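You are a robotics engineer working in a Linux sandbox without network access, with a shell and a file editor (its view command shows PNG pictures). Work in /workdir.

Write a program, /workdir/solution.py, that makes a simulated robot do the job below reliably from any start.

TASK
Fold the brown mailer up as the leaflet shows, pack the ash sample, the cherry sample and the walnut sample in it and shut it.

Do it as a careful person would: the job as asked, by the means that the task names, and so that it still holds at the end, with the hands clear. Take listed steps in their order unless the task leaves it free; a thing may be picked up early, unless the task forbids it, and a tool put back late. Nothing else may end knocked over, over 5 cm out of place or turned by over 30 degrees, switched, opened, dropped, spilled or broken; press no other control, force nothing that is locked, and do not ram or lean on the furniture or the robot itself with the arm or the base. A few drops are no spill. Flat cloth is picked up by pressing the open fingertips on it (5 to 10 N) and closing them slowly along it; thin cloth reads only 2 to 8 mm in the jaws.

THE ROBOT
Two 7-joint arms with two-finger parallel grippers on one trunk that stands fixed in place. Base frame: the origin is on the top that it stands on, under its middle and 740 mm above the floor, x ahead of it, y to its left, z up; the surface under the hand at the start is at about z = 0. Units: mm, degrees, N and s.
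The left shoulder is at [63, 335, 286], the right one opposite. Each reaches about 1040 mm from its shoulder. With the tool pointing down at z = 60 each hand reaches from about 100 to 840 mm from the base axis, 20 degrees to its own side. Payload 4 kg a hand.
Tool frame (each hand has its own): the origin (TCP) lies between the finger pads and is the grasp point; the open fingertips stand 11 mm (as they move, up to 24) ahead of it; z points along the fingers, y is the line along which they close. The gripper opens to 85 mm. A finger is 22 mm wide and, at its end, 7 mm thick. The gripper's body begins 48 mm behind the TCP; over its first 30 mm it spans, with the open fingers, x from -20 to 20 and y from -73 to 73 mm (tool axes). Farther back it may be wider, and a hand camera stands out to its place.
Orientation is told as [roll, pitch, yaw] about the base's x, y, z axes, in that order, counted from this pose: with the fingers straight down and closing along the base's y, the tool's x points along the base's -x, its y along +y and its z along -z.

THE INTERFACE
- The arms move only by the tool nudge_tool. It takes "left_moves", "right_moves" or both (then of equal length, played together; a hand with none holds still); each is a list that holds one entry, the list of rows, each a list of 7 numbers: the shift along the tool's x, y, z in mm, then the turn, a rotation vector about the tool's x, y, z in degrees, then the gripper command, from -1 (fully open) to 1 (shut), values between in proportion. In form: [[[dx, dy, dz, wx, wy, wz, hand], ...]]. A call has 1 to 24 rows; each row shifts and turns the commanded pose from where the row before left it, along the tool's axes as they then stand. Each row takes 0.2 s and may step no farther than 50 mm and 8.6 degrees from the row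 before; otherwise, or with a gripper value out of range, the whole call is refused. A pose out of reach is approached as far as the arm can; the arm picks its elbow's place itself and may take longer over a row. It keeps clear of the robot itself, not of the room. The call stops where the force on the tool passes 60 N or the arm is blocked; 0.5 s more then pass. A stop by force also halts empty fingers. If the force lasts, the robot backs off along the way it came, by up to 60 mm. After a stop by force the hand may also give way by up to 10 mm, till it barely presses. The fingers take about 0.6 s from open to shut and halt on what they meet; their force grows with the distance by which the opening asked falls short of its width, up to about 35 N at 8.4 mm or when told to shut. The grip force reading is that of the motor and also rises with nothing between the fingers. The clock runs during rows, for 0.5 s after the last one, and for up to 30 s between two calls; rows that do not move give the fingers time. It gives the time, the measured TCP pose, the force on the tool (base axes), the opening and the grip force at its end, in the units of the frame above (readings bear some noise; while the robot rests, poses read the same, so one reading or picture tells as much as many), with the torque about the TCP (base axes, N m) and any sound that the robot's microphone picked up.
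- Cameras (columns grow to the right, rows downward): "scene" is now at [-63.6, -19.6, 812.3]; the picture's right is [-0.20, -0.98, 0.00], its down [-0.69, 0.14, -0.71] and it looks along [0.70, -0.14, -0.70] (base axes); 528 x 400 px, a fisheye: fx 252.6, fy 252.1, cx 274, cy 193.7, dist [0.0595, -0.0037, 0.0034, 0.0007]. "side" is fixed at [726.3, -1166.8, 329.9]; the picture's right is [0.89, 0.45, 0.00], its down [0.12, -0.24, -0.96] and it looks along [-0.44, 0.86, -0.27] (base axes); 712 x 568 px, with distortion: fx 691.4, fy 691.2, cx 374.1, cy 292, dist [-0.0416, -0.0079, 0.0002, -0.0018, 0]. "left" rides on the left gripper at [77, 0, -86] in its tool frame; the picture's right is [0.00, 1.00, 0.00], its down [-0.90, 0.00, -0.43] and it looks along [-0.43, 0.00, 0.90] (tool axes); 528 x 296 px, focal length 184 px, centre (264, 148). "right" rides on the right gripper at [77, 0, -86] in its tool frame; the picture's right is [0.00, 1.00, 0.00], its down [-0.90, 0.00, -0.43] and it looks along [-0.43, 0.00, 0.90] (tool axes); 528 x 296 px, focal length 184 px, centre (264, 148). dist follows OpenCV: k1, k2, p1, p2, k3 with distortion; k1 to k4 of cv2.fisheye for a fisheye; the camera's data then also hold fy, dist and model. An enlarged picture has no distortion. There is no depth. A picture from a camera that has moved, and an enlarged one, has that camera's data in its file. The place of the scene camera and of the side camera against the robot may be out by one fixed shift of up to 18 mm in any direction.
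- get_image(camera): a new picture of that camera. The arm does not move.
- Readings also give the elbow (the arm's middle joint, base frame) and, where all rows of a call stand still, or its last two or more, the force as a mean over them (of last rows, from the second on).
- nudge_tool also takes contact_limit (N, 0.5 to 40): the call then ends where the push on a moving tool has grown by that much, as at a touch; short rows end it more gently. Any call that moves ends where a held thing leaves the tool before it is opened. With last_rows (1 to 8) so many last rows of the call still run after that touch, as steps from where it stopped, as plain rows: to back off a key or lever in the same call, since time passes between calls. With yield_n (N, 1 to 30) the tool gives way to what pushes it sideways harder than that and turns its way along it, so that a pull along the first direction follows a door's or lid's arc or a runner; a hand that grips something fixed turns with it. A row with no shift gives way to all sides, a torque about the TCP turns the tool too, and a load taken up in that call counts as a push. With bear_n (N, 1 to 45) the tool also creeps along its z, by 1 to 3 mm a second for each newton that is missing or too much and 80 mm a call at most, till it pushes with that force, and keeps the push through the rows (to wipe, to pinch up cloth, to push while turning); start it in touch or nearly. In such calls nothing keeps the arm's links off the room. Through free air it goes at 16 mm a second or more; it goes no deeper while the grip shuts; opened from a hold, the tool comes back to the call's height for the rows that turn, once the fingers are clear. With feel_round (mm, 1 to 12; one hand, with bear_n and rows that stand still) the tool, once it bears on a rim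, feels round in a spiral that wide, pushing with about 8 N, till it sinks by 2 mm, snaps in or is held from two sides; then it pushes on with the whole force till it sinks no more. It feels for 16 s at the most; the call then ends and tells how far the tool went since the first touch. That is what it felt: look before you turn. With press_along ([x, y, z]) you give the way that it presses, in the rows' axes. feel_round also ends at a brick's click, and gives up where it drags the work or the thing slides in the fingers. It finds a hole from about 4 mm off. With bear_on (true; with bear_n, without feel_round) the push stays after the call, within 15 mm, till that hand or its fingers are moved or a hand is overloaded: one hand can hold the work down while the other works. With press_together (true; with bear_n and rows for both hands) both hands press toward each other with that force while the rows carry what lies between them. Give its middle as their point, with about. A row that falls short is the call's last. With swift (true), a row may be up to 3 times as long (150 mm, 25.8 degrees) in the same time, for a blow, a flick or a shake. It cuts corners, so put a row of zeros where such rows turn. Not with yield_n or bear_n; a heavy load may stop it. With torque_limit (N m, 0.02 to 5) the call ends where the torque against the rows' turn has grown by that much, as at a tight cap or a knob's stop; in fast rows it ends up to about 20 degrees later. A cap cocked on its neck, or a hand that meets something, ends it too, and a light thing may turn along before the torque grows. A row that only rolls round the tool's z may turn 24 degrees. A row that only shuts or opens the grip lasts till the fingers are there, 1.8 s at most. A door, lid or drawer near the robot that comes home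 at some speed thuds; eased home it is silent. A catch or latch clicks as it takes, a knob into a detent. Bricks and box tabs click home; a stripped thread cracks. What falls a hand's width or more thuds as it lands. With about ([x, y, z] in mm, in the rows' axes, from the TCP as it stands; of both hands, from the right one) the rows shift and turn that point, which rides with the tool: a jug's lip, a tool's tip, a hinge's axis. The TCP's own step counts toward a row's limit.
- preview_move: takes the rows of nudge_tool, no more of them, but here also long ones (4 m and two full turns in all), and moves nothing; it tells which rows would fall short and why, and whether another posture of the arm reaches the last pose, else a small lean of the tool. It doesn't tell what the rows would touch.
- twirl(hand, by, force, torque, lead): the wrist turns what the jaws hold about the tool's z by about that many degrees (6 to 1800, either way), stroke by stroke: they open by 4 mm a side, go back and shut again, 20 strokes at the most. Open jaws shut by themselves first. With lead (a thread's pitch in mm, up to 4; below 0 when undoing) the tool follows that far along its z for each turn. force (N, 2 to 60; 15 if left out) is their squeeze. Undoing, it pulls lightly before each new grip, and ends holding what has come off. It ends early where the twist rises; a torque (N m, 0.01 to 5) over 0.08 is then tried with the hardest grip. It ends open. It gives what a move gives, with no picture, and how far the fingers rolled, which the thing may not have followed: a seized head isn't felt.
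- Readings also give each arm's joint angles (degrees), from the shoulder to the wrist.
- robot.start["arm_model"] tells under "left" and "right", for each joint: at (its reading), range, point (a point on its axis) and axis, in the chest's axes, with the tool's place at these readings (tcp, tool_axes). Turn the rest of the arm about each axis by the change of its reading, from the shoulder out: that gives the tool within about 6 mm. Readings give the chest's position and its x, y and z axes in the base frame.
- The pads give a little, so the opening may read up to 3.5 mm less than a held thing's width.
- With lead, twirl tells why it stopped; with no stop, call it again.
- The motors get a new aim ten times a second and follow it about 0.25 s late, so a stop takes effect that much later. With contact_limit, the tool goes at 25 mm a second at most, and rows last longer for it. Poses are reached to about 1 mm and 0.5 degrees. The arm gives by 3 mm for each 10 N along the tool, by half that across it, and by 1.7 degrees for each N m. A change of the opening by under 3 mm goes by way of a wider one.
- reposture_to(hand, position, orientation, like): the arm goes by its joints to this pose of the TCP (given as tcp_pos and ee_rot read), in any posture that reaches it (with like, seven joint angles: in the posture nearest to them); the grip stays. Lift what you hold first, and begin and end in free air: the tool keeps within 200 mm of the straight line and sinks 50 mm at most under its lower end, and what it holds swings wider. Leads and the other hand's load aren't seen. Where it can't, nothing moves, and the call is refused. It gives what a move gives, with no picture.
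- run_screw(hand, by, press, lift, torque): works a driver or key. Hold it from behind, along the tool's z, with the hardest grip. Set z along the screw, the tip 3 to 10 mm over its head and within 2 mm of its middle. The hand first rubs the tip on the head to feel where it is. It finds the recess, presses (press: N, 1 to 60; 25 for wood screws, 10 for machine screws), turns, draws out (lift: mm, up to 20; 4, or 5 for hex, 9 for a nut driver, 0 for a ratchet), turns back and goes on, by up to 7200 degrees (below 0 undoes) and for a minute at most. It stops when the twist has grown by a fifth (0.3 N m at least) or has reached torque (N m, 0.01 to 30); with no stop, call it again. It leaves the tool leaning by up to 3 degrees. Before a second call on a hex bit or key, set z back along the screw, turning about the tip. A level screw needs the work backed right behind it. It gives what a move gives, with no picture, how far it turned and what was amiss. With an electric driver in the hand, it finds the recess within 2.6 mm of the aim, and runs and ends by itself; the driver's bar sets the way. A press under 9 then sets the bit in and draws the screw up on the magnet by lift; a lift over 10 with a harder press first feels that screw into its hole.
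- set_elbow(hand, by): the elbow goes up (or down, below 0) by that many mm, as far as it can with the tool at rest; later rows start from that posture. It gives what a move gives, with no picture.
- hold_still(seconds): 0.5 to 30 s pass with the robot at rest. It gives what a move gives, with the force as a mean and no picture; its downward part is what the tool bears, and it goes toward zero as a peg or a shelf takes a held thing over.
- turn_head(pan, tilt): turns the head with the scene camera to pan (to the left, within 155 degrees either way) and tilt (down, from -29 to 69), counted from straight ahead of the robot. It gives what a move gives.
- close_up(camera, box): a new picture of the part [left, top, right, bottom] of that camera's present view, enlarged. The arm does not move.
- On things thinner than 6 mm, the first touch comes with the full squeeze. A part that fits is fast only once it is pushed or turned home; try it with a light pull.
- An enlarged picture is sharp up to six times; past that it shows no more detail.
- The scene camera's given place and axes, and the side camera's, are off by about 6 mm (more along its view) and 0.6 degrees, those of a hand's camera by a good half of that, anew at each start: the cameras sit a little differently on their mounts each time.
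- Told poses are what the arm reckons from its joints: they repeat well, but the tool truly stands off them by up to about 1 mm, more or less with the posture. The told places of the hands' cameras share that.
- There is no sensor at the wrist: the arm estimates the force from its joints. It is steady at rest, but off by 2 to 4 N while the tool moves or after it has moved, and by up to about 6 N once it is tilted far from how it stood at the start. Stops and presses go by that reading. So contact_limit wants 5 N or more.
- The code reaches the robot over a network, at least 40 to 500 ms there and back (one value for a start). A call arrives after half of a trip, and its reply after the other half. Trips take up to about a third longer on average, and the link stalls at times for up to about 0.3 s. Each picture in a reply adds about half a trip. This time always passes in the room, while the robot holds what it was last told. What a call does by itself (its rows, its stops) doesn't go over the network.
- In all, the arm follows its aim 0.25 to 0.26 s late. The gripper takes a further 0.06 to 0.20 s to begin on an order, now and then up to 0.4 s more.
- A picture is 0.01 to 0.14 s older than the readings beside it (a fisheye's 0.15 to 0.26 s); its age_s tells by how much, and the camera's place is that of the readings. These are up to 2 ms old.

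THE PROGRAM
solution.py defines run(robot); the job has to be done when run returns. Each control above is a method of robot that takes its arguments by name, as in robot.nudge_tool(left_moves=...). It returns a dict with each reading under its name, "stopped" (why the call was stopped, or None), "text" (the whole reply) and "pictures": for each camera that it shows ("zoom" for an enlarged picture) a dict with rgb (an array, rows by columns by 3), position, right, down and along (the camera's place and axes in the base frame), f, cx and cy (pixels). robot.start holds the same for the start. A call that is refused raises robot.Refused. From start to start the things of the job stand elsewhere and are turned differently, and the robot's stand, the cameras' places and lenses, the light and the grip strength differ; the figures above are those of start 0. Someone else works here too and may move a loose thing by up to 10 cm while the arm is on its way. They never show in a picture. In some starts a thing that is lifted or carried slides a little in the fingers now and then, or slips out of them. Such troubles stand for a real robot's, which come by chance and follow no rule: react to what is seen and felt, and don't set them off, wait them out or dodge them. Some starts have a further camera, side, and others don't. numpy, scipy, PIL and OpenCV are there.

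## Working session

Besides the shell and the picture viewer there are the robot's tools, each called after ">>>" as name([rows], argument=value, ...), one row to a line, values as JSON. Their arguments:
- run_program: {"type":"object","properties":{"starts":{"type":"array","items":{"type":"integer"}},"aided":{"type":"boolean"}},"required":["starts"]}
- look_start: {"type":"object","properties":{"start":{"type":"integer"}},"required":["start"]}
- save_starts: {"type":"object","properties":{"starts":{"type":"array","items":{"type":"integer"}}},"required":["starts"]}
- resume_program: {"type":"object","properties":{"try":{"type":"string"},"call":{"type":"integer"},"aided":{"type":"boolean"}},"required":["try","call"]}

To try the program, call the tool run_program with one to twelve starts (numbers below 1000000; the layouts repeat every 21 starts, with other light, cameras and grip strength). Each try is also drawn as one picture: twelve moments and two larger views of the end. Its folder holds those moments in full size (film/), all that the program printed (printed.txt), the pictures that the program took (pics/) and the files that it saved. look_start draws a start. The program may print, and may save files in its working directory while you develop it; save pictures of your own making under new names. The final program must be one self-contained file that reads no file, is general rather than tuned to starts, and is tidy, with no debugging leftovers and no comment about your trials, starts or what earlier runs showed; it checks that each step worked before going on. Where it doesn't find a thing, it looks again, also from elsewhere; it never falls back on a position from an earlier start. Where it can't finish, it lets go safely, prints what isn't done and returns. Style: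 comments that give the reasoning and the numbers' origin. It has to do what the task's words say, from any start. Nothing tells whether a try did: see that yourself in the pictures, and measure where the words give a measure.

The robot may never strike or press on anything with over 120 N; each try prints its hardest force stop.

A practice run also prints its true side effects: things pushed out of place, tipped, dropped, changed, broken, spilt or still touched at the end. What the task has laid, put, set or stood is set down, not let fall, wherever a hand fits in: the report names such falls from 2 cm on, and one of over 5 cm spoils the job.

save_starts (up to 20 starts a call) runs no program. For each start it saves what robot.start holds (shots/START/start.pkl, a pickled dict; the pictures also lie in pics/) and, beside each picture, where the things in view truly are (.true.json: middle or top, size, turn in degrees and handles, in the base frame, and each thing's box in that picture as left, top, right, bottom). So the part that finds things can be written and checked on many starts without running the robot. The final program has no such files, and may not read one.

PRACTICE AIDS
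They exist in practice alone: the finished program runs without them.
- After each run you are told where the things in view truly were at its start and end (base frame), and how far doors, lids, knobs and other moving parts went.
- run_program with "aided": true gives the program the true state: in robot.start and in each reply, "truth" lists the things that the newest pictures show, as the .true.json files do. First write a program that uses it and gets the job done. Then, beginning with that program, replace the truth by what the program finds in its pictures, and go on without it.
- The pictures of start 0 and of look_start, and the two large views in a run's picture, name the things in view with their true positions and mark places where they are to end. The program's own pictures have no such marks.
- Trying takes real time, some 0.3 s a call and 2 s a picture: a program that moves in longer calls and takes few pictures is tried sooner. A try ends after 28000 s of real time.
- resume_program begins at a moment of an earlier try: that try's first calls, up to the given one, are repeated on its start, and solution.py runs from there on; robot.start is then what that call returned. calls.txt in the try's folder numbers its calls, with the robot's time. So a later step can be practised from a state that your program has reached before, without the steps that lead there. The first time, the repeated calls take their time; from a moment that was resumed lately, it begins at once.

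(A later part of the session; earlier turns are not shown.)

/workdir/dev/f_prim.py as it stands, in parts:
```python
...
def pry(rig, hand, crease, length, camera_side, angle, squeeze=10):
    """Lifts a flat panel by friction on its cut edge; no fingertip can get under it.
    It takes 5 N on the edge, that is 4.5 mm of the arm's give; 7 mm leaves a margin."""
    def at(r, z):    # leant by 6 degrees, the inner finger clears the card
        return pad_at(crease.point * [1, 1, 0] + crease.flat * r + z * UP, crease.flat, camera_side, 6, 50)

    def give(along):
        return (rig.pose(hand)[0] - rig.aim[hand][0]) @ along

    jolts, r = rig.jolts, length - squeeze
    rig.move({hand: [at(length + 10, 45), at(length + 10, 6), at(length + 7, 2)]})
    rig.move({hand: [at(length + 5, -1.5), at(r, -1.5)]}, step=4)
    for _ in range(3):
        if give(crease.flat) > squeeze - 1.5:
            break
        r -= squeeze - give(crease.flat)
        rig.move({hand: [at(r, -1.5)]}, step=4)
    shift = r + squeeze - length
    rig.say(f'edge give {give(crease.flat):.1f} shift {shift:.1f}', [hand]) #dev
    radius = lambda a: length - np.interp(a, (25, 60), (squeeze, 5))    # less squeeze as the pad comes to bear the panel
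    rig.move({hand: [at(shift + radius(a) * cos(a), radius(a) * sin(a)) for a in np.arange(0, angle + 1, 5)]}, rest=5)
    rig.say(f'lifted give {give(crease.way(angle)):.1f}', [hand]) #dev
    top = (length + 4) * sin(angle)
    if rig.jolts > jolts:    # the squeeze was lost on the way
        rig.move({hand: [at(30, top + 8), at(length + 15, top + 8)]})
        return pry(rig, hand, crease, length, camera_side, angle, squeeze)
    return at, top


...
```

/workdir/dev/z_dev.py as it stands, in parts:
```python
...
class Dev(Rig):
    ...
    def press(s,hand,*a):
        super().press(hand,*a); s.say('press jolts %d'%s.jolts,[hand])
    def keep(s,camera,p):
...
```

```bash
cd /workdir && for f in runs/05[89]_*/log.txt runs/060_*/log.txt; do grep -m1 -B2 "passed its limit" $f | cut -c1-130 | sed "s|^|${f:5:10} |"; done; echo; echo "back pry, per run: holder force / edge give / lifted give"; for f in runs/06[16]_*/log.txt; do echo ${f:5:12} $(awk '/^raise_walls/{n++} n==1' $f | grep "^press\|^edge\|^lifted" | head -3 | sed 's/#[0-9]* t[0-9]* //; s/ w[0-9.]*$//; s/press jolts//; s/edge give//; s/lifted give//; s/shift//' | tr '\n' '|'); done | cut -c1-190; tail -5 runs/066_start140/log.txt | cut -c1-250; sed -n '251,262p' runs/066_start140/calls.txt
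```

```text
058_start4 close_side #221 t395 q0.95/165 at 20 545 119.1 +ou=90 +to=10 +in=127 | err -0.1 -0.4 -0.9 +ou:89 +to:8 +in:133
058_start4 pinch g22 #223 t404 l 99.7 -11.2 39.9 F 1.0 1.7 9.0 w9.2
058_start4    STOP #224 nudge_tool stopped in row 11 (right hand): the force on the tool passed its limit at 60 N (the readings are from afte
058_start5 roll #246 t546 l 97.2 -0.7 69.0 F -0.7 -0.9 2.8 w28.4
058_start5 close_side #249 t546 q0.92/145 at 21 544 119.2 +ou=90 +to=10 +in=127 | err -1.3 -1.3 0.2 +ou:89 +to:9 +in:130
058_start5    STOP #250 nudge_tool stopped in row 15 (right hand): the force on the tool passed its limit at 60 N (the readings are from afte
058_start6 raise_walls #95 t158 q0.94/302 at 26 441 150.5 fro=86 +frea=-8 -frea=-8 | err -0.1 0.4 0.5 fro:85 +frea:-8 -frea:-8
058_start6 edge give 6.6 shift 0.0 #101 t175 r -56.5 288.3 23.4 F 0.7 12.4 0.3 w52.4
058_start6    STOP #102 nudge_tool stopped in row 9 (left hand): the force on the tool passed its limit at 60 N (the readings are from after 
060_start6 head pan, tilt: [-37.9, 54.9]
060_start6 stops so far: 1, the hardest at 60 N
060_start6 stopped in row 9 (left hand): the force on the tool passed its limit at 60 N (the readings are from after the stop); the commanded

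back pry, per run: holder force / edge give / lifted give
061_start1/l 0 l -51.9 -22.3 27.8 F 7.6 -7.2 28.0| 6.9 0.0 r -56.4 288.7 23.3 F 0.6 14.3 2.3| 0.5 r -55.7 247.0 76.6 F -1.1 0.1 -1.5|
061_start11/ 0 l -51.9 -23.3 28.2 F 9.8 -7.0 28.5| 7.6 0.0 r -55.9 289.3 23.5 F 2.1 15.6 2.4| 6.1 r -56.7 251.0 81.1 F -1.0 9.9 9.1|
061_start12/ 0 l -51.3 -22.9 27.5 F 9.5 -6.6 27.4| 7.8 0.0 r -56.8 289.5 24.4 F 0.2 14.1 -1.2| 5.5 r -58.1 250.8 80.5 F -0.9 6.1 5.2|
061_start13/ 0 l -52.2 -21.9 27.7 F 10.0 -5.1 26.9| 6.9 0.0 r -54.7 288.6 23.2 F 1.3 15.3 -1.1| 0.9 r -53.5 247.2 76.9 F -1.0 2.7 -0.7|
061_start14/ 0 l -52.7 -22.4 27.7 F 8.7 -6.7 27.4| 7.1 0.0 r -56.2 288.8 22.9 F 1.8 14.1 0.5| 5.3 r -57.3 251.4 80.1 F -0.6 7.4 8.4|
061_start15/ 0 l -51.4 -23.0 27.8 F 9.6 -6.9 28.4| 7.0 0.0 r -54.4 288.7 24.2 F 0.4 14.7 -0.3| 5.0 r -55.9 250.6 80.0 F -2.7 7.7 5.5|
061_start18/ 0 l -51.5 -22.7 27.6 F 9.0 -6.7 28.4| 7.1 0.0 r -57.3 288.8 23.2 F 2.2 15.1 1.4| 0.8 r -55.5 246.9 77.0 F 1.0 2.9 1.3|
061_start4/l 0 l -51.7 -23.3 27.0 F 10.8 -3.7 27.8| 7.4 0.0 r -58.7 289.1 23.3 F -0.5 15.5 0.0| 5.2 r -59.2 250.9 80.2 F -4.0 8.7 8.2|
061_start5/l 0 l -52.4 -23.2 27.8 F 7.3 -6.2 26.1| 6.7 0.0 r -55.7 288.4 23.2 F 0.8 15.6 1.3| 5.3 r -56.9 250.9 80.3 F -2.4 6.9 8.7|
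061_start6/l 0 l -52.4 -23.4 28.5 F 10.3 -5.0 29.5| 6.6 0.0 r -56.1 288.3 23.1 F 1.6 13.7 0.7| 4.4 r -57.0 250.6 79.4 F -0.5 8.4 5.7|
061_start7/l 0 l -52.1 -22.7 27.7 F 12.4 -6.8 28.9| 6.5 0.0 r -56.3 288.3 23.6 F 0.9 11.4 0.6| 5.5 r -57.0 250.7 80.6 F -1.4 6.4 7.5|
061_start8/l 0 l -52.0 -23.2 27.7 F 7.9 -4.1 28.2| 8.0 0.0 r -55.4 289.7 23.6 F 0.4 14.4 0.4| 6.3 r -56.5 251.9 81.0 F 0.9 9.2 8.5|
066_start104 0 l -52.5 -22.3 27.7 F 9.2 -6.9 29.8| 7.0 0.0 r -56.0 288.8 23.1 F 1.3 14.8 -2.8| 5.6 r -57.1 250.8 80.6 F -1.3 9.2 7.2|
066_start111 0 l -52.4 -22.6 27.8 F 8.9 -6.8 30.3| 7.7 0.0 r -55.6 289.4 23.9 F 1.2 14.0 -0.2| 1.6 r -54.7 248.0 77.4 F 0.9 1.5 0.0|
066_start124 0 l -52.1 -22.6 27.8 F 7.1 -2.9 26.1| 6.2 0.0 r -55.9 287.9 23.4 F 1.5 11.3 1.4| 1 l -55.2 -22.3 27.8 F 8.1 -4.7 26.4|
066_start131
066_start133 0 l -52.0 -22.8 28.3 F 9.2 -6.9 28.2| 7.1 0.0 r -56.2 288.8 23.3 F 2.1 16.7 0.3| 5.1 r -57.7 250.3 80.3 F -1.2 10.3 5.6|
066_start140 0 l -51.7 -22.8 26.8 F 9.7 -6.4 26.8| 7.2 0.0 r -55.6 288.9 22.0 F -0.9 13.5 1.7| 1 l -55.6 -22.7 26.9 F 8.5 -6.9 25.7|
066_start143 0 l -52.4 -23.0 27.6 F 9.6 -6.7 27.4| 7.5 0.0 r -56.2 289.3 23.3 F -0.9 13.7 -1.2| 0.9 r -54.5 247.3 76.9 F -0.1 -0.8 -1.0|
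066_start146 0 l -51.9 -22.5 27.6 F 8.3 -6.1 27.7| 7.1 0.0 r -55.6 288.9 24.0 F 2.9 15.2 0.3| 0.7 r -53.9 246.8 76.9 F 1.9 1.6 -0.1|
066_start158 0 l -52.4 -22.5 27.9 F 9.8 -6.0 27.4| 7.5 0.0 r -56.3 289.2 23.4 F 3.9 13.9 3.4| 4.7 r -57.7 251.8 79.3 F 1.4 9.5 7.9|
066_start25/ 0 l -52.5 -22.8 27.5 F 10.7 -4.1 27.6| 6.6 0.0 r -56.2 288.3 23.2 F 2.4 14.3 2.4| 5.4 r -57.6 251.7 80.1 F -0.2 10.5 8.6|
    yield buf + _floatstr(value)
                ~~~~~~~~~^^^^^^^
RecursionError: maximum recursion depth exceeded

251 371.4 s nudge_tool
252 373.7 s nudge_tool
253 375.8 s nudge_tool
254 377.8 s nudge_tool
255 380.1 s nudge_tool
256 382.3 s nudge_tool
257 384.5 s nudge_tool
258 386.7 s nudge_tool
259 389.2 s nudge_tool
260 391.8 s nudge_tool
261 394.4 s nudge_tool
262 396.3 s nudge_tool
```

```bash
cd /workdir && ls dev && wc -l dev/* && cat dev/b_arm* dev/d_steer*
```

```text
0_head.py
9_run.py
a_geom.py
b_arm.py
c_blank.py
coll.py
d_steer.py
e1.py
e10.py
e11.py
e12.py
e13.py
e14.py
e15.py
e16.py
e17.py
e18.py
e19.py
e2.py
e20.py
e21.py
e22.py
e24.py
e25.py
e26.py
e3.py
e30.py
e4.py
e5.py
e6.py
e7.py
e8.py
e9.py
ed.py
f_prim.py
g_fold.py
h_model.py
i_shut.py
j_see.py
k_job.py
kin0.py
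lib0.py
ov.py
p1.py
p2.py
p3.py
p4.py
p5.py
p6.py
pre.py
prim0.py
replay.py
t1.py
t2.py
t3.py
t4.py
t5.py
t6.py
util.py
y_stub.py
z_dev.py
    13 dev/0_head.py
     5 dev/9_run.py
    86 dev/a_geom.py
   181 dev/b_arm.py
    26 dev/c_blank.py
    97 dev/coll.py
   132 dev/d_steer.py
    36 dev/e1.py
    14 dev/e10.py
    12 dev/e11.py
    25 dev/e12.py
    14 dev/e13.py
    21 dev/e14.py
    21 dev/e15.py
    67 dev/e16.py
    17 dev/e17.py
     9 dev/e18.py
    10 dev/e19.py
    29 dev/e2.py
    26 dev/e20.py
    22 dev/e21.py
    47 dev/e22.py
    23 dev/e24.py
    26 dev/e25.py
     7 dev/e26.py
    19 dev/e3.py
    16 dev/e30.py
    20 dev/e4.py
    24 dev/e5.py
    13 dev/e6.py
    16 dev/e7.py
    10 dev/e8.py
    18 dev/e9.py
     2 dev/ed.py
   114 dev/f_prim.py
   215 dev/g_fold.py
    39 dev/h_model.py
   225 dev/i_shut.py
   459 dev/j_see.py
   409 dev/k_job.py
    33 dev/kin0.py
   120 dev/lib0.py
    24 dev/ov.py
    27 dev/p1.py
    43 dev/p2.py
    13 dev/p3.py
    18 dev/p4.py
    51 dev/p5.py
    64 dev/p6.py
     4 dev/pre.py
    57 dev/prim0.py
    31 dev/replay.py
    31 dev/t1.py
     9 dev/t2.py
    34 dev/t3.py
    20 dev/t4.py
    16 dev/t5.py
     8 dev/t6.py
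    41 dev/util.py
    53 dev/y_stub.py
    76 dev/z_dev.py
  3338 total
# ---------------------------------------------------------------- the arms

# Shoulder, link lengths and joint senses are read off robot.start["arm_model"].
SHOULDER = {"left": vec(60, 330, 286), "right": vec(60, -330, 286)}
SENSE = {"left": vec(-1, 1, 1, 1, 1, 1, 1), "right": vec(1, 1, -1, 1, -1, 1, -1)}
RANGE = np.array([[-175, 175], [-126, 126], [-175, 175], [2, 145], [-175, 175], [-117, 117], [-175, 175]])
UPPER_ARM, FOREARM, WRIST_TO_TCP = 420.8, 314.4, 309.5
TIP = 23.8    # the shut fingertips stand this far ahead of the TCP


def arm_points(hand, p, R, swivel=0):
    """Shoulder, elbow and wrist for a tool pose (swivel 0: elbow at its highest), or None."""
    S, W = SHOULDER[hand], p - WRIST_TO_TCP * R[:, 2]
    d = np.linalg.norm(W - S)
    if not 245 < d < UPPER_ARM + FOREARM - 1:    # 245: the elbow's limit of 145 degrees
        return None
    n = (W - S) / d
    along = (UPPER_ARM ** 2 - FOREARM ** 2 + d * d) / (2 * d)
    return S, S + along * n + np.sqrt(UPPER_ARM ** 2 - along ** 2) * (turn(n, swivel) @ unit(UP - n * n[2])), W


def joints(hand, p, R, swivel=0, flip=False):
    """Joint angles for a tool pose, or None where it is out of reach."""
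    points = arm_points(hand, p, R, swivel)
    if points is None:
        return None
    S, E, W = points
    q, M = [], np.eye(3)
    for link, flipped in ((E - S, False), (W - E, False), (R[:, 2], flip)):
        d = M.T @ unit(link)
        roll, bend = heading(d), np.degrees(np.arccos(np.clip(d[2], -1, 1)))
        q += [roll + 180, -bend] if flipped else [roll, bend]
        M = M @ turn(UP, q[-2]) @ turn([0, 1, 0], q[-1])
    return wrap(vec(*q, heading(-M.T @ R[:, 0])) * SENSE[hand])


def spare(q):
    """Degrees left to the nearest joint limit."""
    return -99. if q is None else float(np.minimum(q - RANGE[:, 0], RANGE[:, 1] - q).min())


class Trouble(Exception):
    """A step did not come out as it should."""


class Slip(Trouble):
    """The sample has left the fingers."""


class Rig:
    """Moves the hands through poses given in the base frame, and checks that they got there."""

    def __init__(self, robot):
        self.robot, self.now = robot, robot.start
        self.heard = 0    # clicks so far
        self.carrying = False    # whether the right hand has a sample
        self.busy = set()    # the hands that hold or touch the mailer between two steps
        self.pressing = {}    # {hand: (force, way)} of a hand that holds the mailer down
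        self.jolts = 0    # how often such a push was broken off
        self.aim = {h: self.pose(h) for h in HANDS}    # rows count from the commanded pose
        self.opening = {h: float(np.clip(self.width(h), 0, 85)) for h in HANDS}

    def pose(self, hand):
        R = Rotation.from_euler("xyz", self.now[hand + "_ee_rot"], degrees=True).as_matrix()
        return vec(*self.now[hand + "_tcp_pos"]), R @ FINGERS_DOWN

    def force(self, hand):
        return vec(*self.now[hand + "_wrist_force"])

    def width(self, hand):
        return self.now[hand + "_gripper_width"]

    def call(self, control, **arguments):
        reply = getattr(self.robot, control)(**arguments)
        if "left_tcp_pos" in reply:
            self.now = reply
        self.heard += reply["text"].count("click")
        for hand in [h for h in self.pressing if h + "_still pressing with" not in self.now]:
            # An overload, however brief, ends the push; without it the mailer would slide away.
            self.jolts, self.aim[hand] = self.jolts + 1, self.pose(hand)
            push = self.pressing.pop(hand)
            if self.jolts > 15:
                raise Trouble("the %s hand cannot hold the mailer down" % hand)
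            self.press(hand, *push)
        return reply

    def press(self, hand, force, way):
        """Leaves a hand bearing on what its shut tips touch, while the other hand works."""
        self.pressing[hand] = force, way
        self.busy.add(hand)
        self.call("nudge_tool", **{hand + "_moves": [[[0, 0, 0, 0, 0, 0, 1]] * 4]},
                  bear_n=force, bear_on=True, press_along=(self.aim[hand][1].T @ way).tolist())

    def rows(self, ways, step, swing):
        """Rows for one or both hands. A way is a list of (position, axes[, opening])."""
        rows, stage = {h: [] for h in ways}, []
        state = {h: (*self.aim[h], self.opening[h]) for h in ways}
        for i in range(max(map(len, ways.values()))):
            goals, count = {}, 1
            for h, way in ways.items():
                p, R, *w = way[min(i, len(way) - 1)]
                goals[h] = (p, R, w[0] if w else state[h][2])
                count = max(count, np.linalg.norm(p - state[h][0]) / step, angle_between(state[h][1], R) / swing)
            count = int(np.ceil(count - 1e-6))
            stage += [i] * count
            for h, (p, R, w) in goals.items():
                p0, axes, w0 = state[h]
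                spin = Rotation.from_matrix(axes.T @ R).as_rotvec() / count
                for k in range(1, count + 1):
                    grip = np.clip(1 - (w0 + (w - w0) * k / count) / 42.5, -1, 1)
                    rows[h].append([float(x) for x in (*axes.T @ (p - p0) / count, *np.degrees(spin), grip)])
                    axes = axes @ Rotation.from_rotvec(spin).as_matrix()
                state[h] = (p, R, w)
        return rows, stage, state

    def move(self, ways, step=40, swing=8, rest=0, **options):
        """Plays the ways together, in rows of at most `step` mm and `swing` degrees, and adds `rest`
        rows that stand still. Returns True where a contact_limit ended the move."""
        rows, stage, goal = self.rows(ways, step, swing)
        for h in rows:
            rows[h] += [[0.] * 6 + rows[h][-1][6:]] * rest
            self.pressing.pop(h, None)
        for first in range(0, len(next(iter(rows.values()))), 24):
            moves = {h + "_moves": [r[first:first + 24]] for h, r in rows.items()}
            reply = self.call("nudge_tool", **moves, **options)
            short, why = "out of reach" in reply["text"], reply["stopped"] or ""
            lost = "left the tool" in why
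            if self.carrying and (lost or self.width("right") < 40):    # a sample is 48 wide
                self.aim.update((h, self.pose(h)) for h in ways)
                self.carrying = False
                raise Slip("a sample slipped out of the fingers")
            if lost or any("(%s hand)" % h in why for h in self.pressing):
                # Card that gives way between the fingers is taken for a slip, and a jolt of the
                # holding hand stops the working one too. Neither is in its way: go on from there.
                row = first + int((re.findall(r"row (\d+)", why) or [len(stage) + rest - first])[0])
                for h in ways:
                    self.aim[h], self.opening[h] = self.pose(h), 42.5 * (1 - rows[h][row - 1][6])
                done = stage[min(row, len(stage)) - 1]
                ways = {h: way[min(done, len(way) - 1):] for h, way in ways.items()}
                return self.move(ways, step, swing, rest, **options)
            if why or short:
                for h in ways:
                    p = self.pose(h)[0]
                    if "as far along" in why and len(ways[h]) == 1:
                        line = unit(goal[h][0] - self.aim[h][0])    # the aim stays on the rows' line
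                        self.aim[h] = (self.aim[h][0] + line * ((p - self.aim[h][0]) @ line), goal[h][1])
                    else:
                        self.aim[h] = self.pose(h)
                    self.opening[h] = goal[h][2]
                if "contact_limit" in options and not short:
                    return True
                raise Trouble("the %s hand stopped short: %s" % (" and ".join(ways), why or "out of reach"))
        for h in ways:
            self.aim[h], self.opening[h] = goal[h][:2], goal[h][2]
        return False

    def to(self, hand, p, R=None, opening=None, **options):
        R = self.aim[hand][1] if R is None else R
        return self.move({hand: [(p, R, self.opening[hand] if opening is None else opening)]}, **options)

    def by(self, hand, shift, **options):
        return self.to(hand, self.aim[hand][0] + shift, **options)

    def grip(self, hand, opening):
        self.to(hand, self.aim[hand][0], opening=opening)

    def posture(self, hand, p, R, swivel=0, flips=(False, True)):
        """Goes by the joints, into the posture with the elbow up and the forearm least twisted."""
        like = max((joints(hand, p, R, swivel, flip) for flip in flips),
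                   key=lambda q: -999 if q is None else min(spare(q), 25) - abs(q[4]) / 10)
        if like is None:
            raise Trouble("a pose of the %s hand is out of reach" % hand)
        self.call("reposture_to", hand=hand, position=p.tolist(), like=like.tolist(),
                  orientation=Rotation.from_matrix(R @ FINGERS_DOWN).as_euler("xyz", degrees=True).tolist())
        there = self.pose(hand)
        if np.linalg.norm(there[0] - p) > 5 or angle_between(there[1], R) > 3:
            self.aim[hand] = there
            raise Trouble("the %s arm did not reach its posture" % hand)
        self.aim[hand] = (p, R)


# ---------------------------------------------------------------- steering the flat blank

# A fingertip grips the card no better than the table does, so the blank cannot be dragged by
# pressing on it. Two fingertips in opposite notches of its outline hold it captive without any
# force. Each notch: its corner, and the headings in which its two edges face.
NOTCHES = {"front": ((157, -62), (0, -90)), "back": ((157, 62), (0, 90)),
           "wing": ((98.5, 127.7), (85, -51)), "tuck": ((91, 245), (0, 70))}
OPPOSITE = [("back", "front"), ("tuck", "front"), ("wing", "front"), ("wing", "wing"), ("tuck", "wing")]
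CAGES = sorted({pair[::order] for a, b in OPPOSITE for side in (1, -1) for order in (1, -1)
                for pair in [((a, side), (b, -side))]})
PIVOT = vec(0, 53, 0)    # middle of the smallest circle round the blank


def notch(name, side, out=0, tip_heading=None):
    """Where the middle of the shut tips (22 by 13) stands in a notch, or `out` mm before that."""
    corner, faces = NOTCHES[name]
    normals = np.array([toward(a)[:2] * [side, 1] for a in faces])
    if tip_heading is None:
        clear = [12, 12]
    else:
        clear = 1 + 11 * abs(normals @ toward(tip_heading)[:2]) + 6.5 * abs(normals @ toward(tip_heading + 90)[:2])
    return vec(*(np.multiply(corner, [side, 1]) + np.linalg.solve(normals, clear) + out * unit(normals.sum(0))), 0)


def needed_lean(hand, P):
    """Degrees by which the wrist must lean toward its shoulder (below 0: away) to put the tips at P."""
    d = np.linalg.norm((P - SHOULDER[hand])[..., :2], axis=-1)    # upright, the arm's links span 275 to 705
    return np.degrees(np.arcsin(np.clip((d - np.clip(d, 275, 705)) / (WRIST_TO_TCP + TIP), -1, 1)))


def tips_at(P, R):
    """The pose that puts the middle of the shut fingertips over P and their lowest corner at its height."""
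    lowest = min((R @ vec(x, y, TIP))[2] for x in (-10, 10) for y in (-6, 6))
    return P - vec(*(R[:2, 2] * TIP), lowest), R, 0


def reaching(hand, P, camera_side):
    """Shut fingertips at P, as upright as the arm's reach allows."""
    return tips_at(P, tool(camera_side, unit((SHOULDER[hand] - P) * [1, 1, 0]), needed_lean(hand, P)))


class Route:
    """Cost to the station from every pose on a grid (back, along, yaw), for every cage."""
    STEP, SWING = 15., 7.5    # the grid, in mm and degrees
    NEW_CAGE = 12.    # setting the fingers anew takes as long as so many steps

    def __init__(self, leaflet_foot, samples=()):
        goal = STATION.out(PIVOT)
        self.axes = [goal @ BACK + self.STEP * np.arange(-13, 4), goal @ ALONG + self.STEP * np.arange(-9, 12),
                     STATION.yaw + np.arange(0, 360, self.SWING)]
        back, along, yaw = np.meshgrid(*self.axes, indexing="ij")
        pivots = back[..., None] * BACK + along[..., None] * ALONG
        c, s = cos(yaw)[..., None], sin(yaw)[..., None]

        def placed(point):
            u, v = point[0] - PIVOT[0], point[1] - PIVOT[1]
            return pivots + c * vec(u, v, 0) + s * vec(-v, u, 0)

        def gap(P, Q):
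            return np.linalg.norm((P - Q)[..., :2], axis=-1)

        # Tight poses and leaning hands are dear but not barred, so that any start can be left.
        room = np.min([np.min([leaflet_foot - P @ BACK, gap(P, MAST) - 60, *(gap(P, S) - 45 for S in samples)], axis=0)
                       for P in map(placed, densely(OUTLINE, 40))], axis=0)
        foot = {h: SHOULDER[h] * [1, 1, 0] for h in HANDS}
        tolls = []
        for cage in CAGES:
            L, R = (placed(notch(*n, out=10)) for n in cage)
            lean = np.maximum(needed_lean("left", L), -needed_lean("right", R))
            free = ((lean < 16) & (gap(R, foot["right"]) < 700) & (gap(L, MAST) > 170)
                    & (np.maximum(L @ BACK, R @ BACK) < leaflet_foot - 55)
                    # 165: a hand with its camera beside the other arm's links
                    & (off_segment(L, foot["right"], R) > 165) & (off_segment(R, foot["left"], L) > 200)
                    & (off_segment(foot["right"], foot["left"], L) > 165))
            tolls.append(np.where(free, 1 + lean / 6 + np.where(room > 15, 0, 25 - room), np.inf))
        self.toll = np.array(tolls, np.float32)
        self.moves = [m for m in np.ndindex(3, 3, 3) if m != (1, 1, 1)]
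        self.cost, before = np.full(self.toll.shape, np.inf, np.float32), None
        self.cost[:, 13, 9, 0] = np.where(np.isfinite(self.toll[:, 13, 9, 0]), 0, np.inf)
        while not np.array_equal(self.cost, before):
            before = self.cost
            cost = np.minimum(before, self.onward().min(0))
            self.cost = np.where(np.isfinite(self.toll), np.minimum(cost, cost.min(0) + self.NEW_CAGE), np.inf)

    def onward(self):
        """The cost by way of each neighbouring pose."""
        wide = np.pad(self.cost, [(0, 0), (1, 1), (1, 1), (0, 0)], constant_values=np.inf)
        wide, n = np.pad(wide, [(0, 0)] * 3 + [(1, 1)], "wrap"), self.cost.shape
        return np.array([wide[:, i:i + n[1], j:j + n[2], k:k + n[3]] + math.hypot(i - 1, j - 1, k - 1) * self.toll
                         for i, j, k in self.moves])

    def frame(self, cell):
        back, along, yaw = (axis[i] for axis, i in zip(self.axes, cell))
        return Frame(st(back, along) - turn(UP, yaw) @ PIVOT, yaw)

    def strokes(self, blank):
        """[(cage, poses)] that take the blank to the station."""
        P = blank.out(PIVOT)
        back, along, yaw = np.meshgrid(*self.axes, indexing="ij")
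        off = np.sqrt(((back - P @ BACK) ** 2 + (along - P @ ALONG) ** 2) / self.STEP ** 2
                      + (wrap(yaw - blank.yaw) / self.SWING) ** 2)
        entry = np.where(off < 1.5, self.cost.min(0) + 3 * off, np.inf)    # by way of a grid pose close by
        if not np.isfinite(entry.min()):
            raise Trouble("the mailer lies where the hands cannot steer it")
        cell = np.unravel_index(entry.argmin(), entry.shape)
        onward, strokes = self.onward(), []
        while not strokes or self.cost[(slice(None), *cell)].min() > 0:
            cage, poses = self.cost[(slice(None), *cell)].argmin(), [self.frame(cell)]
            while 0 < self.cost[(cage, *cell)] > onward[(slice(None), cage, *cell)].min() - 1e-3:
                i, j, k = self.moves[onward[(slice(None), cage, *cell)].argmin()]
                cell = (cell[0] + i - 1, cell[1] + j - 1, (cell[2] + k - 1) % len(self.axes[2]))
                poses.append(self.frame(cell))
            strokes.append((CAGES[cage], poses if strokes else [blank] + poses))
        return strokes


CAMERA_SIDE = -30    # heading of both hand cameras while steering: away from shoulders and leaflet


def stroke(rig, cage, poses):
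    """Closes the cage round the blank, takes it through the poses and opens the cage again."""
    def ways(steps):
        return {h: [reaching(h, blank.out(notch(*n, out, CAMERA_SIDE - blank.yaw)) + z * UP, toward(CAMERA_SIDE))
                    for blank, out, z in steps] for h, n in zip(HANDS, cage)}

    # The tips' corners are rounded, so they must graze the table to meet the card squarely.
    rig.move(ways([(poses[0], 22, 70), (poses[0], 22, 8)]))
    rig.move(ways([(poses[0], 22, -.2), (poses[0], 0, -.2)]), step=8)
    rig.move(ways([(blank, 0, -.2) for blank in poses[1:]]), step=22)
    rig.move(ways([(poses[-1], 8, 1), (poses[-1], 8, 70)]))
```

```bash
cd /workdir && cat dev/f_prim* dev/g_fold*
```

```text
# ---------------------------------------------------------------- folding: the single moves

# A crease keeps about 0.6 of the angle at which it was held for some 9 s. So whatever is to
# stand square is bent to between 145 and 155 degrees and held there.
SETTING_TIME = 9

# Corners of the two shut fingertips, from the middle of their end face (tool axes).
TIP_CORNERS = np.array([(a * x, b * y, z) for x, y, z in ((9, 6.5, 0), (11, 6.5, -3), (8, 12.6, -7))
                        for a in (1, -1) for b in (1, -1)])


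def ahead(opening):
    """How far the tips stand ahead of the TCP: they swing on 57 mm links (11 open, 23.8 shut)."""
    return np.sqrt(57.15 ** 2 - (opening / 2 - 6.2) ** 2) - 33


def pad_at(P, out, camera_side, lean, opening):
    """The pose that puts the end of the outer finger's pad at P; the fingers part along `out`."""
    R = tool(camera_side, out, lean)
    return P - R @ vec(0, np.sign(R[:, 1] @ out) * opening / 2, ahead(opening)), R, opening


class Crease:
    """A point on a crease, the way its panel lies when flat, and the way it rises."""

    def __init__(self, point, flat, rise=UP):
        self.point, self.flat, self.rise = point, flat, rise

    def way(self, angle):
        return self.flat * cos(angle) + self.rise * sin(angle)

    def push(self, angle, radius, R):
        """The pose in which the shut tips touch the panel's outer face."""
        normal = self.way(angle + 90)
        tip = self.point + radius * self.way(angle) - (1.5 + (TIP_CORNERS @ R.T @ normal).max()) * normal
        return tip - TIP * R[:, 2], R, 0

    def angle(self, p, R):
        """The panel's angle while the shut tips push it."""
        angles = np.arange(0, 180, .25)
        gaps = [abs((self.push(a, 0, R)[0] - p) @ self.way(a + 90)) for a in angles]
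        return angles[np.argmin(gaps)]


def hold_down(rig, hand, P, R, over, force=30):
    """Presses the shut tips on the card at P, coming down from `over` mm above. 30 N gives more
    friction than the other hand's push on a panel, and stays well under the arm's 60 N stop."""
    if hand in rig.busy:
        lift_off(rig, hand, 25)
    p = tips_at(P, R)[0]
    rig.move({hand: [(p + over * UP, R, 0), (p + 12 * UP, R)]})
    rig.to(hand, p - 2 * UP, step=6)
    rig.press(hand, force, -UP)


def lift_off(rig, hand, height, way=UP):
    rig.by(hand, 25 * way)
    rig.aim[hand] = rig.pose(hand)    # the press had shifted the aim
    rig.by(hand, (height - 25) * way)
    rig.busy.discard(hand)


def pry(rig, hand, crease, length, camera_side, angle, squeeze=10):
    """Lifts a flat panel by friction on its cut edge; no fingertip can get under it.
    It takes 5 N on the edge, that is 4.5 mm of the arm's give; a `squeeze` of 7 to 10 mm leaves a
    margin. Returns the pad's pose for (distance from the crease, height) and the edge's height."""
    def at(r, z):    # leant by 6 degrees, the inner finger clears the card
        return pad_at(crease.point * [1, 1, 0] + crease.flat * r + z * UP, crease.flat, camera_side, 6, 50)

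    def give(along):
        return (rig.pose(hand)[0] - rig.aim[hand][0]) @ along

    def radius(a):    # less squeeze as the pad comes to bear the panel
        return length - np.interp(a, (25, 60), (squeeze, 5))

    jolts, r = rig.jolts, length - squeeze
    rig.move({hand: [at(length + 10, 45), at(length + 10, 6), at(length + 7, 2)]})
    rig.move({hand: [at(length + 5, -1.5), at(r, -1.5)]}, step=4)
    for _ in range(3):    # the give tells where the edge truly is
        if give(crease.flat) > squeeze - 1.5:
            break
        r -= squeeze - give(crease.flat)
        rig.move({hand: [at(r, -1.5)]}, step=4)
    shift = r + squeeze - length
    rig.say(f'edge give {give(crease.flat):.1f} shift {shift:.1f}', [hand]) #dev
    rig.move({hand: [at(shift + radius(a) * cos(a), radius(a) * sin(a)) for a in range(0, angle + 1, 5)]}, rest=5)
    rig.say(f'lifted give {give(crease.way(angle)):.1f}', [hand]) #dev
    top = (length + 4) * sin(angle)
    if rig.jolts > jolts:    # the squeeze was lost on the way
        rig.move({hand: [at(30, top + 8), at(length + 15, top + 8)]})
        return pry(rig, hand, crease, length, camera_side, angle, squeeze)
    return at, top


def sweep(rig, hand, crease, radius, first, last, R, sink=0):
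    """Pushes a panel round its crease and holds it there while the crease takes its set.
    R is the tool's axes, or gives them for an angle. Returns the tips' pose for an angle."""
    axes = R if callable(R) else lambda a: R

    def at(a):
        p, R, w = crease.push(a, radius, axes(min(a, last)))
        return p - sink * (a - first) / (last - first) * UP, R, w

    rig.move({hand: [at(a) for a in np.linspace(first, last, int((last - first) / 10) + 2)]}, step=20)
    aim = last
    for _ in range(3):    # the arm gives
        short = last - crease.angle(*rig.pose(hand))
        rig.say(f'short {short:.1f}', [hand]) #dev
        if short < 1.5 or aim > last + 15:
            break
        aim += short
        rig.move({hand: [at(aim)]})
    rig.call("hold_still", seconds=SETTING_TIME)
    return at
# ---------------------------------------------------------------- folding: walls, ears and sides

def scoop(rig, hand, crease, camera_side, start, radii, last, lean):
    """Raises a whole chain of panels with the open pad, from under its pried-up end at `start` from
    the crease. Returns the pad's pose for (angle, radius)."""
    def at(a, r, lean_now=None):
        return pad_at(crease.point + r * crease.way(a), crease.flat, camera_side,
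                      lean - a / 4 if lean_now is None else lean_now, 50)

    def low(r, z):
        return pad_at(crease.point * [1, 1, 0] + r * crease.flat + z * UP, crease.flat, camera_side, lean, 50)

    rig.move({hand: [low(start + 15, 45), low(start + 10, 8)]})
    arc = [at(a, np.interp(a, (10, last), radii)) for a in np.linspace(10, last, 12)]
    rig.move({hand: [low(radii[0], 8)] + arc}, step=20, rest=5)
    return at


def front_wall(rig, B):
    """The right hand holds the base. The left pries up the wall (68 high), which then stays clear of
    the table, and sweeps it over from behind. B is the mailer's frame, here and below."""
    U, V, hand = B.U, B.V, "left"
    lk = lambda t: rig.look(t, at=(0, 0, 60), half=200) #dev
    rig.expect(['front']) #dev
    hold_down(rig, "right", B(-75, 52, 3), tool(-U, V, 24), 70)
    rig.to(hand, B(120, -140, 100))
    at, top = pry(rig, hand, Crease(B(-70, -61.5, 1.5), -V), 68, -U, 80)
    rig.move({hand: [at(25, top), at(75, top + 10)]})
    crease, R = Crease(B(55, -61.5, 1.5), -V), tool(-U, -V, 15)
    rig.move({hand: [(B(55, -150, 105), R, 0), crease.push(20, 82, R)]})
    sweep(rig, hand, crease, 52, 25, 146, R)
    lk('front') #dev
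    # The tips go back along the arc: lifted straight, they would drag the wall with them.
    rig.move({hand: [crease.push(a, 56, R) for a in range(135, 65, -13)] + [(B(55, -110, 130), R)]})
    lift_off(rig, "right", 100)
    lk('free') #dev


def back_wall(rig, B):
    """The back wall has no free edge: the lid and the tuck flap hang on it. The right hand pries up
    the flap (61 long), scoops up the lid from under it, and so gets behind the wall itself."""
    U, V, hand = B.U, B.V, "right"
    lk = lambda t: rig.look(t, at=(0, 90, 100), half=260) #dev
    rig.expect(['back','lid','tuck',('wing',1),('wing',-1)],angles={'front':90,('front ear',1):-22,('front ear',-1):-22}) #dev
    rig.to(hand, B(-70, 290, 110))
    hold_down(rig, "left", B(-50, -20, 3), tool(-V, -V, 9), 110)
    at, top = pry(rig, hand, Crease(B(-55, 250.4, 1.5), V), 61, -U, 70, squeeze=7)
    rig.move({hand: [at(30, top), at(80, top)]})
    crease = Crease(B(-60, 61.5, 1.5), V)
    at = scoop(rig, hand, crease, -U, 250, (212, 200), 85, 45)

    def R(a):    # leant far, for the hand to pass under the lid
        return tool(-U, V, 55 - max(a - 30, 0) / 12)

    rig.move({hand: [at(70, 215), at(55, 245), at(42, 285, 45),
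                     crease.push(22, 285, R(0)), crease.push(12, 200, R(0))]})
    rig.move({hand: [crease.push(18, 110, R(0)), crease.push(32, 62, R(0))]}, step=25)
    crease = Crease(B(-70, 61.5, 1.5), V)
    sweep(rig, hand, crease, 52, 42, 151, R)
    lk('back') #dev
    rig.move({hand: [crease.push(a, 55, R(a)) for a in range(135, 55, -13)] + [crease.push(15, 170, R(0))]})
    rig.expect(angles={'back':84,'lid':-39,'tuck':26,('back ear',1):-31,('back ear',-1):-31}) #dev
    lk('free') #dev


def ear(rig, hand, B, side, end):
    """Turns in the ear of the back (end 1) or front wall (-1) on that side (1 or -1 along u)."""
    out, inward = side * B.U, -end * B.V
    lk = lambda t: rig.look(t, at=(side * 110, 0, 60), half=190) #dev
    name = ("back ear" if end > 0 else "front ear", side); rig.expect([name]) #dev
    crease = Crease(B(side * 100, end * 62.3, 32), out, inward)

    def R(a):    # leant out over the side, and turned so that hand and camera miss the lid and the walls
        slant = np.interp(a, (50, 150), (5, 38 if end > 0 else 17))
        way = out * cos(slant) + inward * sin(slant)
        roll = 0 if end > 0 else np.interp(a, (20, 110), (0, 90))
        return tool(turn(UP, -side * roll) @ way, way, np.interp(a, (100, 150), (44, 36)))

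    def fork(a, r):    # the open fingers astride the ear, the outer pad on it
        across = R(0)[:, 1] * np.sign(R(0)[:, 1] @ inward)
        pad = crease.point + r * crease.way(a) + (max(a, 0) / 7 - 15) * UP
        return pad + 23 * across - ahead(50) * R(0)[:, 2], R(0), 50

    def outside(pose, far, up=0):
        return (pose[0] + far * out + up * UP, *pose[1:])

    # An ear may stand out by 30 degrees. The fork catches it wherever it is and gives it a first
    # bend, which makes room for the shut tips behind it.
    rig.move({hand: [outside(fork(-47, 56), 75, 30), outside(fork(-47, 56), 40), fork(-47, 56)]})
    rig.move({hand: [fork(a, 46) for a in range(-30, 61, 15)]}, rest=5)
    behind = crease.push(0, 48, R(0))
    rig.move({hand: [fork(35, 48), outside(fork(20, 48), 50), outside(behind, 45), behind]})
    lk('behind') #dev
    at = sweep(rig, hand, crease, 44, 10, 154, R, sink=14)
    lk('ear') #dev
    rig.move({hand: [at(a) for a in range(140, 70, -13)] + [outside(at(75), 85, 20)]})
    rig.expect(angles={name: 90}) #dev
    lk('free') #dev


def on_side(raised, curled, reach):
    """(inward, up) of the point on the inner wall's outer face that lies `reach` from its crease,
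    while the outer wall is `raised` and the two creases of the top are `curled` in all."""
    parts = ((69.2, raised), (7.2, raised + curled / 2), (reach, raised + curled), (1.5, raised + curled - 90))
    return vec(0, 1.5) + sum(length * vec(-cos(a), sin(a)) for length, a in parts)


def side_wall(rig, hand, B, side):
    """Raises a side wall outside the ears and rolls its inner half over them. The hand is left
    astride the ears, with one pad on the outer wall and one on the inner."""
    out, camera_side = side * B.U, -B.V
    lk = lambda t: rig.look(t, at=(side * 110, 0, 60), half=170) #dev
    rig.expect([(n,side) for n in('outer','top','inner')]) #dev
    if hand in rig.busy:    # still astride the ears from a try before
        lift_off(rig, hand, 60)
    at, top = pry(rig, hand, Crease(B(side * 175.8, 0, 1.5), out), 69, camera_side, 72, squeeze=8)
    rig.move({hand: [at(32, top), at(90, top)]})
    lk('pried') #dev

    def outer(point, lean, opening=50):    # the outer pad at (inward from the side's crease, up)
        return pad_at(B(side * (103 - point[0]), 0, point[1]), out, camera_side, lean, opening)

    def inner(point, lean, opening=50):    # the inner pad there
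        return outer(point - opening * vec(cos(lean), sin(lean)), lean, opening)

    # From under the pried-up end, the outer pad raises the whole side and gives its creases a set.
    rig.move({hand: [outer((-165, 45), 30), outer((-150, 14), 34)]})
    curl = [outer(on_side(raised, 40 + .73 * raised, 31), 36 - raised / 4) for raised in np.linspace(10, 76, 9)]
    rig.move({hand: [outer((-112, 14), 36)] + curl}, step=20, rest=10)
    lk('scooped') #dev
    # Then both fingers go behind it: the inner one rolls the top over, the outer one keeps the wall up.
    rig.move({hand: curl[:2:-1] + [outer((-85, 80), 20), outer((-85, 135), 20),
                                   inner((-115, 145), 25), inner((-100, 84), 38)]})
    lk('outside') #dev
    rig.move({hand: [inner(on_side(raised, raised + 10, 31), 42) for raised in range(25, 76, 10)]}, step=15)
    lk('up') #dev
    for way in ([(82, 92, 49), (90, 100, 46)], [(90, 115, 44), (90, 130, 43), (90, 145, 41)]):
        poses = []
        for raised, curled, height in way:    # height: of the outer pad on the wall
            low = vec(-1.5 - height * cos(raised), height)
            across = on_side(raised, curled, 31) - low
            poses.append(outer(low, heading(across), np.linalg.norm(across)))
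        rig.move({hand: poses}, step=10, swing=5)
        lk(f'roll{curled}'); rig.say('roll', [hand]) #dev
    rig.busy.add(hand)
    rig.expect(angles={(n,side):90 for n in('outer','top','inner')}) #dev


def lock_side(rig, hand, B, side):
    """Pinches the double wall shut and presses it down till its tabs click into the base.
    While the wall bears a load, the tabs drag on the base and stop short of the slots (u 95 to 99.5)."""
    def lk(t): rig.say(t+' g%.0f'%rig.now[hand+'_gripper_force'],[hand]); rig.look(t,at=(side*90,0,60),half=150) #dev
    rig.expect([(n,side) for n in('outer','top','inner','front ear','back ear')]) #dev
    heard = rig.heard

    def astride(z, inner, outer=104.5, lean=28, v=-22):
        """The pads at those u. Leant by 28 degrees, the palm meets the ridge before the tips meet the base."""
        R = tool(-B.V, B.V, lean)
        return B(side * (inner + outer) / 2, v, z + 11 * sin(lean)) - ahead(outer - inner) * R[:, 2], R, outer - inner

    def bear(z, shift, inner, outer, force, drag):
        """Goes down and sideways in short steps, till the palm bears `force` and the hand pulls
        outward with `drag`, or a click is heard. The arm alone takes 3.3 N a mm along the tool and
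        twice that across it; with the card's give, 2.5 and 4."""
        before = rig.heard
        for _ in range(8):
            F = rig.force(hand)
            give = np.linalg.norm(rig.pose(hand)[0] - rig.aim[hand][0])
            if rig.heard > before or F[2] > force - 2.5 or give > 30:
                break
            z -= min((force - F[2]) / 2.5, 6)
            shift += np.clip((side * F @ B.U - drag) / 4, -3, 3)
            try:
                rig.move({hand: [astride(z, inner + shift, outer + shift)]}, step=3, rest=2)
            except Trouble:    # stopped by its own force: this push has gone far enough
                break
            lk('bear z%.0f s%.0f' % (z, shift)) #dev
        return z, shift

    rig.move({hand: [astride(42, 68.5, lean=6, v=-3), astride(36, 63.5), astride(16, 62.5)]}, step=6, swing=4)
    pinch = [astride(15, 68), astride(14, 80), astride(13, 90), astride(12, 101, 101), astride(6, 101, 101)]
    rig.move({hand: pinch}, step=2, rest=3)
    lk('pinch') #dev
    for attempt, opening in enumerate((0, 0, 7, 0, 8.5, 0)):
        if attempt % 2 == 0 and rig.heard == heard:    # a first press sets the ridge's creases square
            rig.move({hand: [astride(4, 88, 102), astride(3, 76), astride(2, 71, 99)]}, step=2, rest=2)
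            z, shift = bear(2, 0, 71, 99, 33, 12)
            rig.call("hold_still", seconds=2)
            lk('set') #dev
        if rig.heard > heard:
            break
        # Unloaded and pinched, the tabs hop over the slots; a looser pinch puts them farther in.
        # Then comes the press, a little harder each time but short of the arm's 60 N stop.
        rig.move({hand: [astride(10, 91, 107)] + [astride(10, 99 - opening / 2, 99 + opening / 2)] * 4}, step=4, rest=2)
        lk('air') #dev
        z, shift = bear(8, 0, 99 - opening / 2, 99 + opening / 2, min(45 + 3 * attempt, 53), 0)
    # With the fingers slack, a last press seats both tabs to their full depth.
    rig.move({hand: [astride(z, 90 + shift, 106 + shift)]}, rest=4)
    lk('opened') #dev
    bear(z, shift, 90, 106, 46, 4)
    rig.call("hold_still", seconds=6)
    lk('seated') #dev
    rig.move({hand: [astride(14, 89.5), astride(30, 91, 106, 15, 0)]}, step=5, swing=4)
    lk('eased') #dev
    if rig.heard == heard:
        raise Trouble("the tabs of a side wall did not click home")


def slide(rig, hand, B, goal):
    """Slides the box to the goal by what the hand has hold of."""
    p, R = rig.aim[hand]
    frames = [Frame(B.c + k * (goal.c - B.c), B.yaw + k * wrap(goal.yaw - B.yaw)) for k in np.linspace(0, 1, 7)[1:]]
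    rig.expect(list(PANELS)) #dev
    rig.move({hand: [(F.out(B.local(p)) + UP, F.M @ B.M.T @ R) for F in frames]}, step=16, swing=4)
    rig.expect(box=goal); rig.expect() #dev
```

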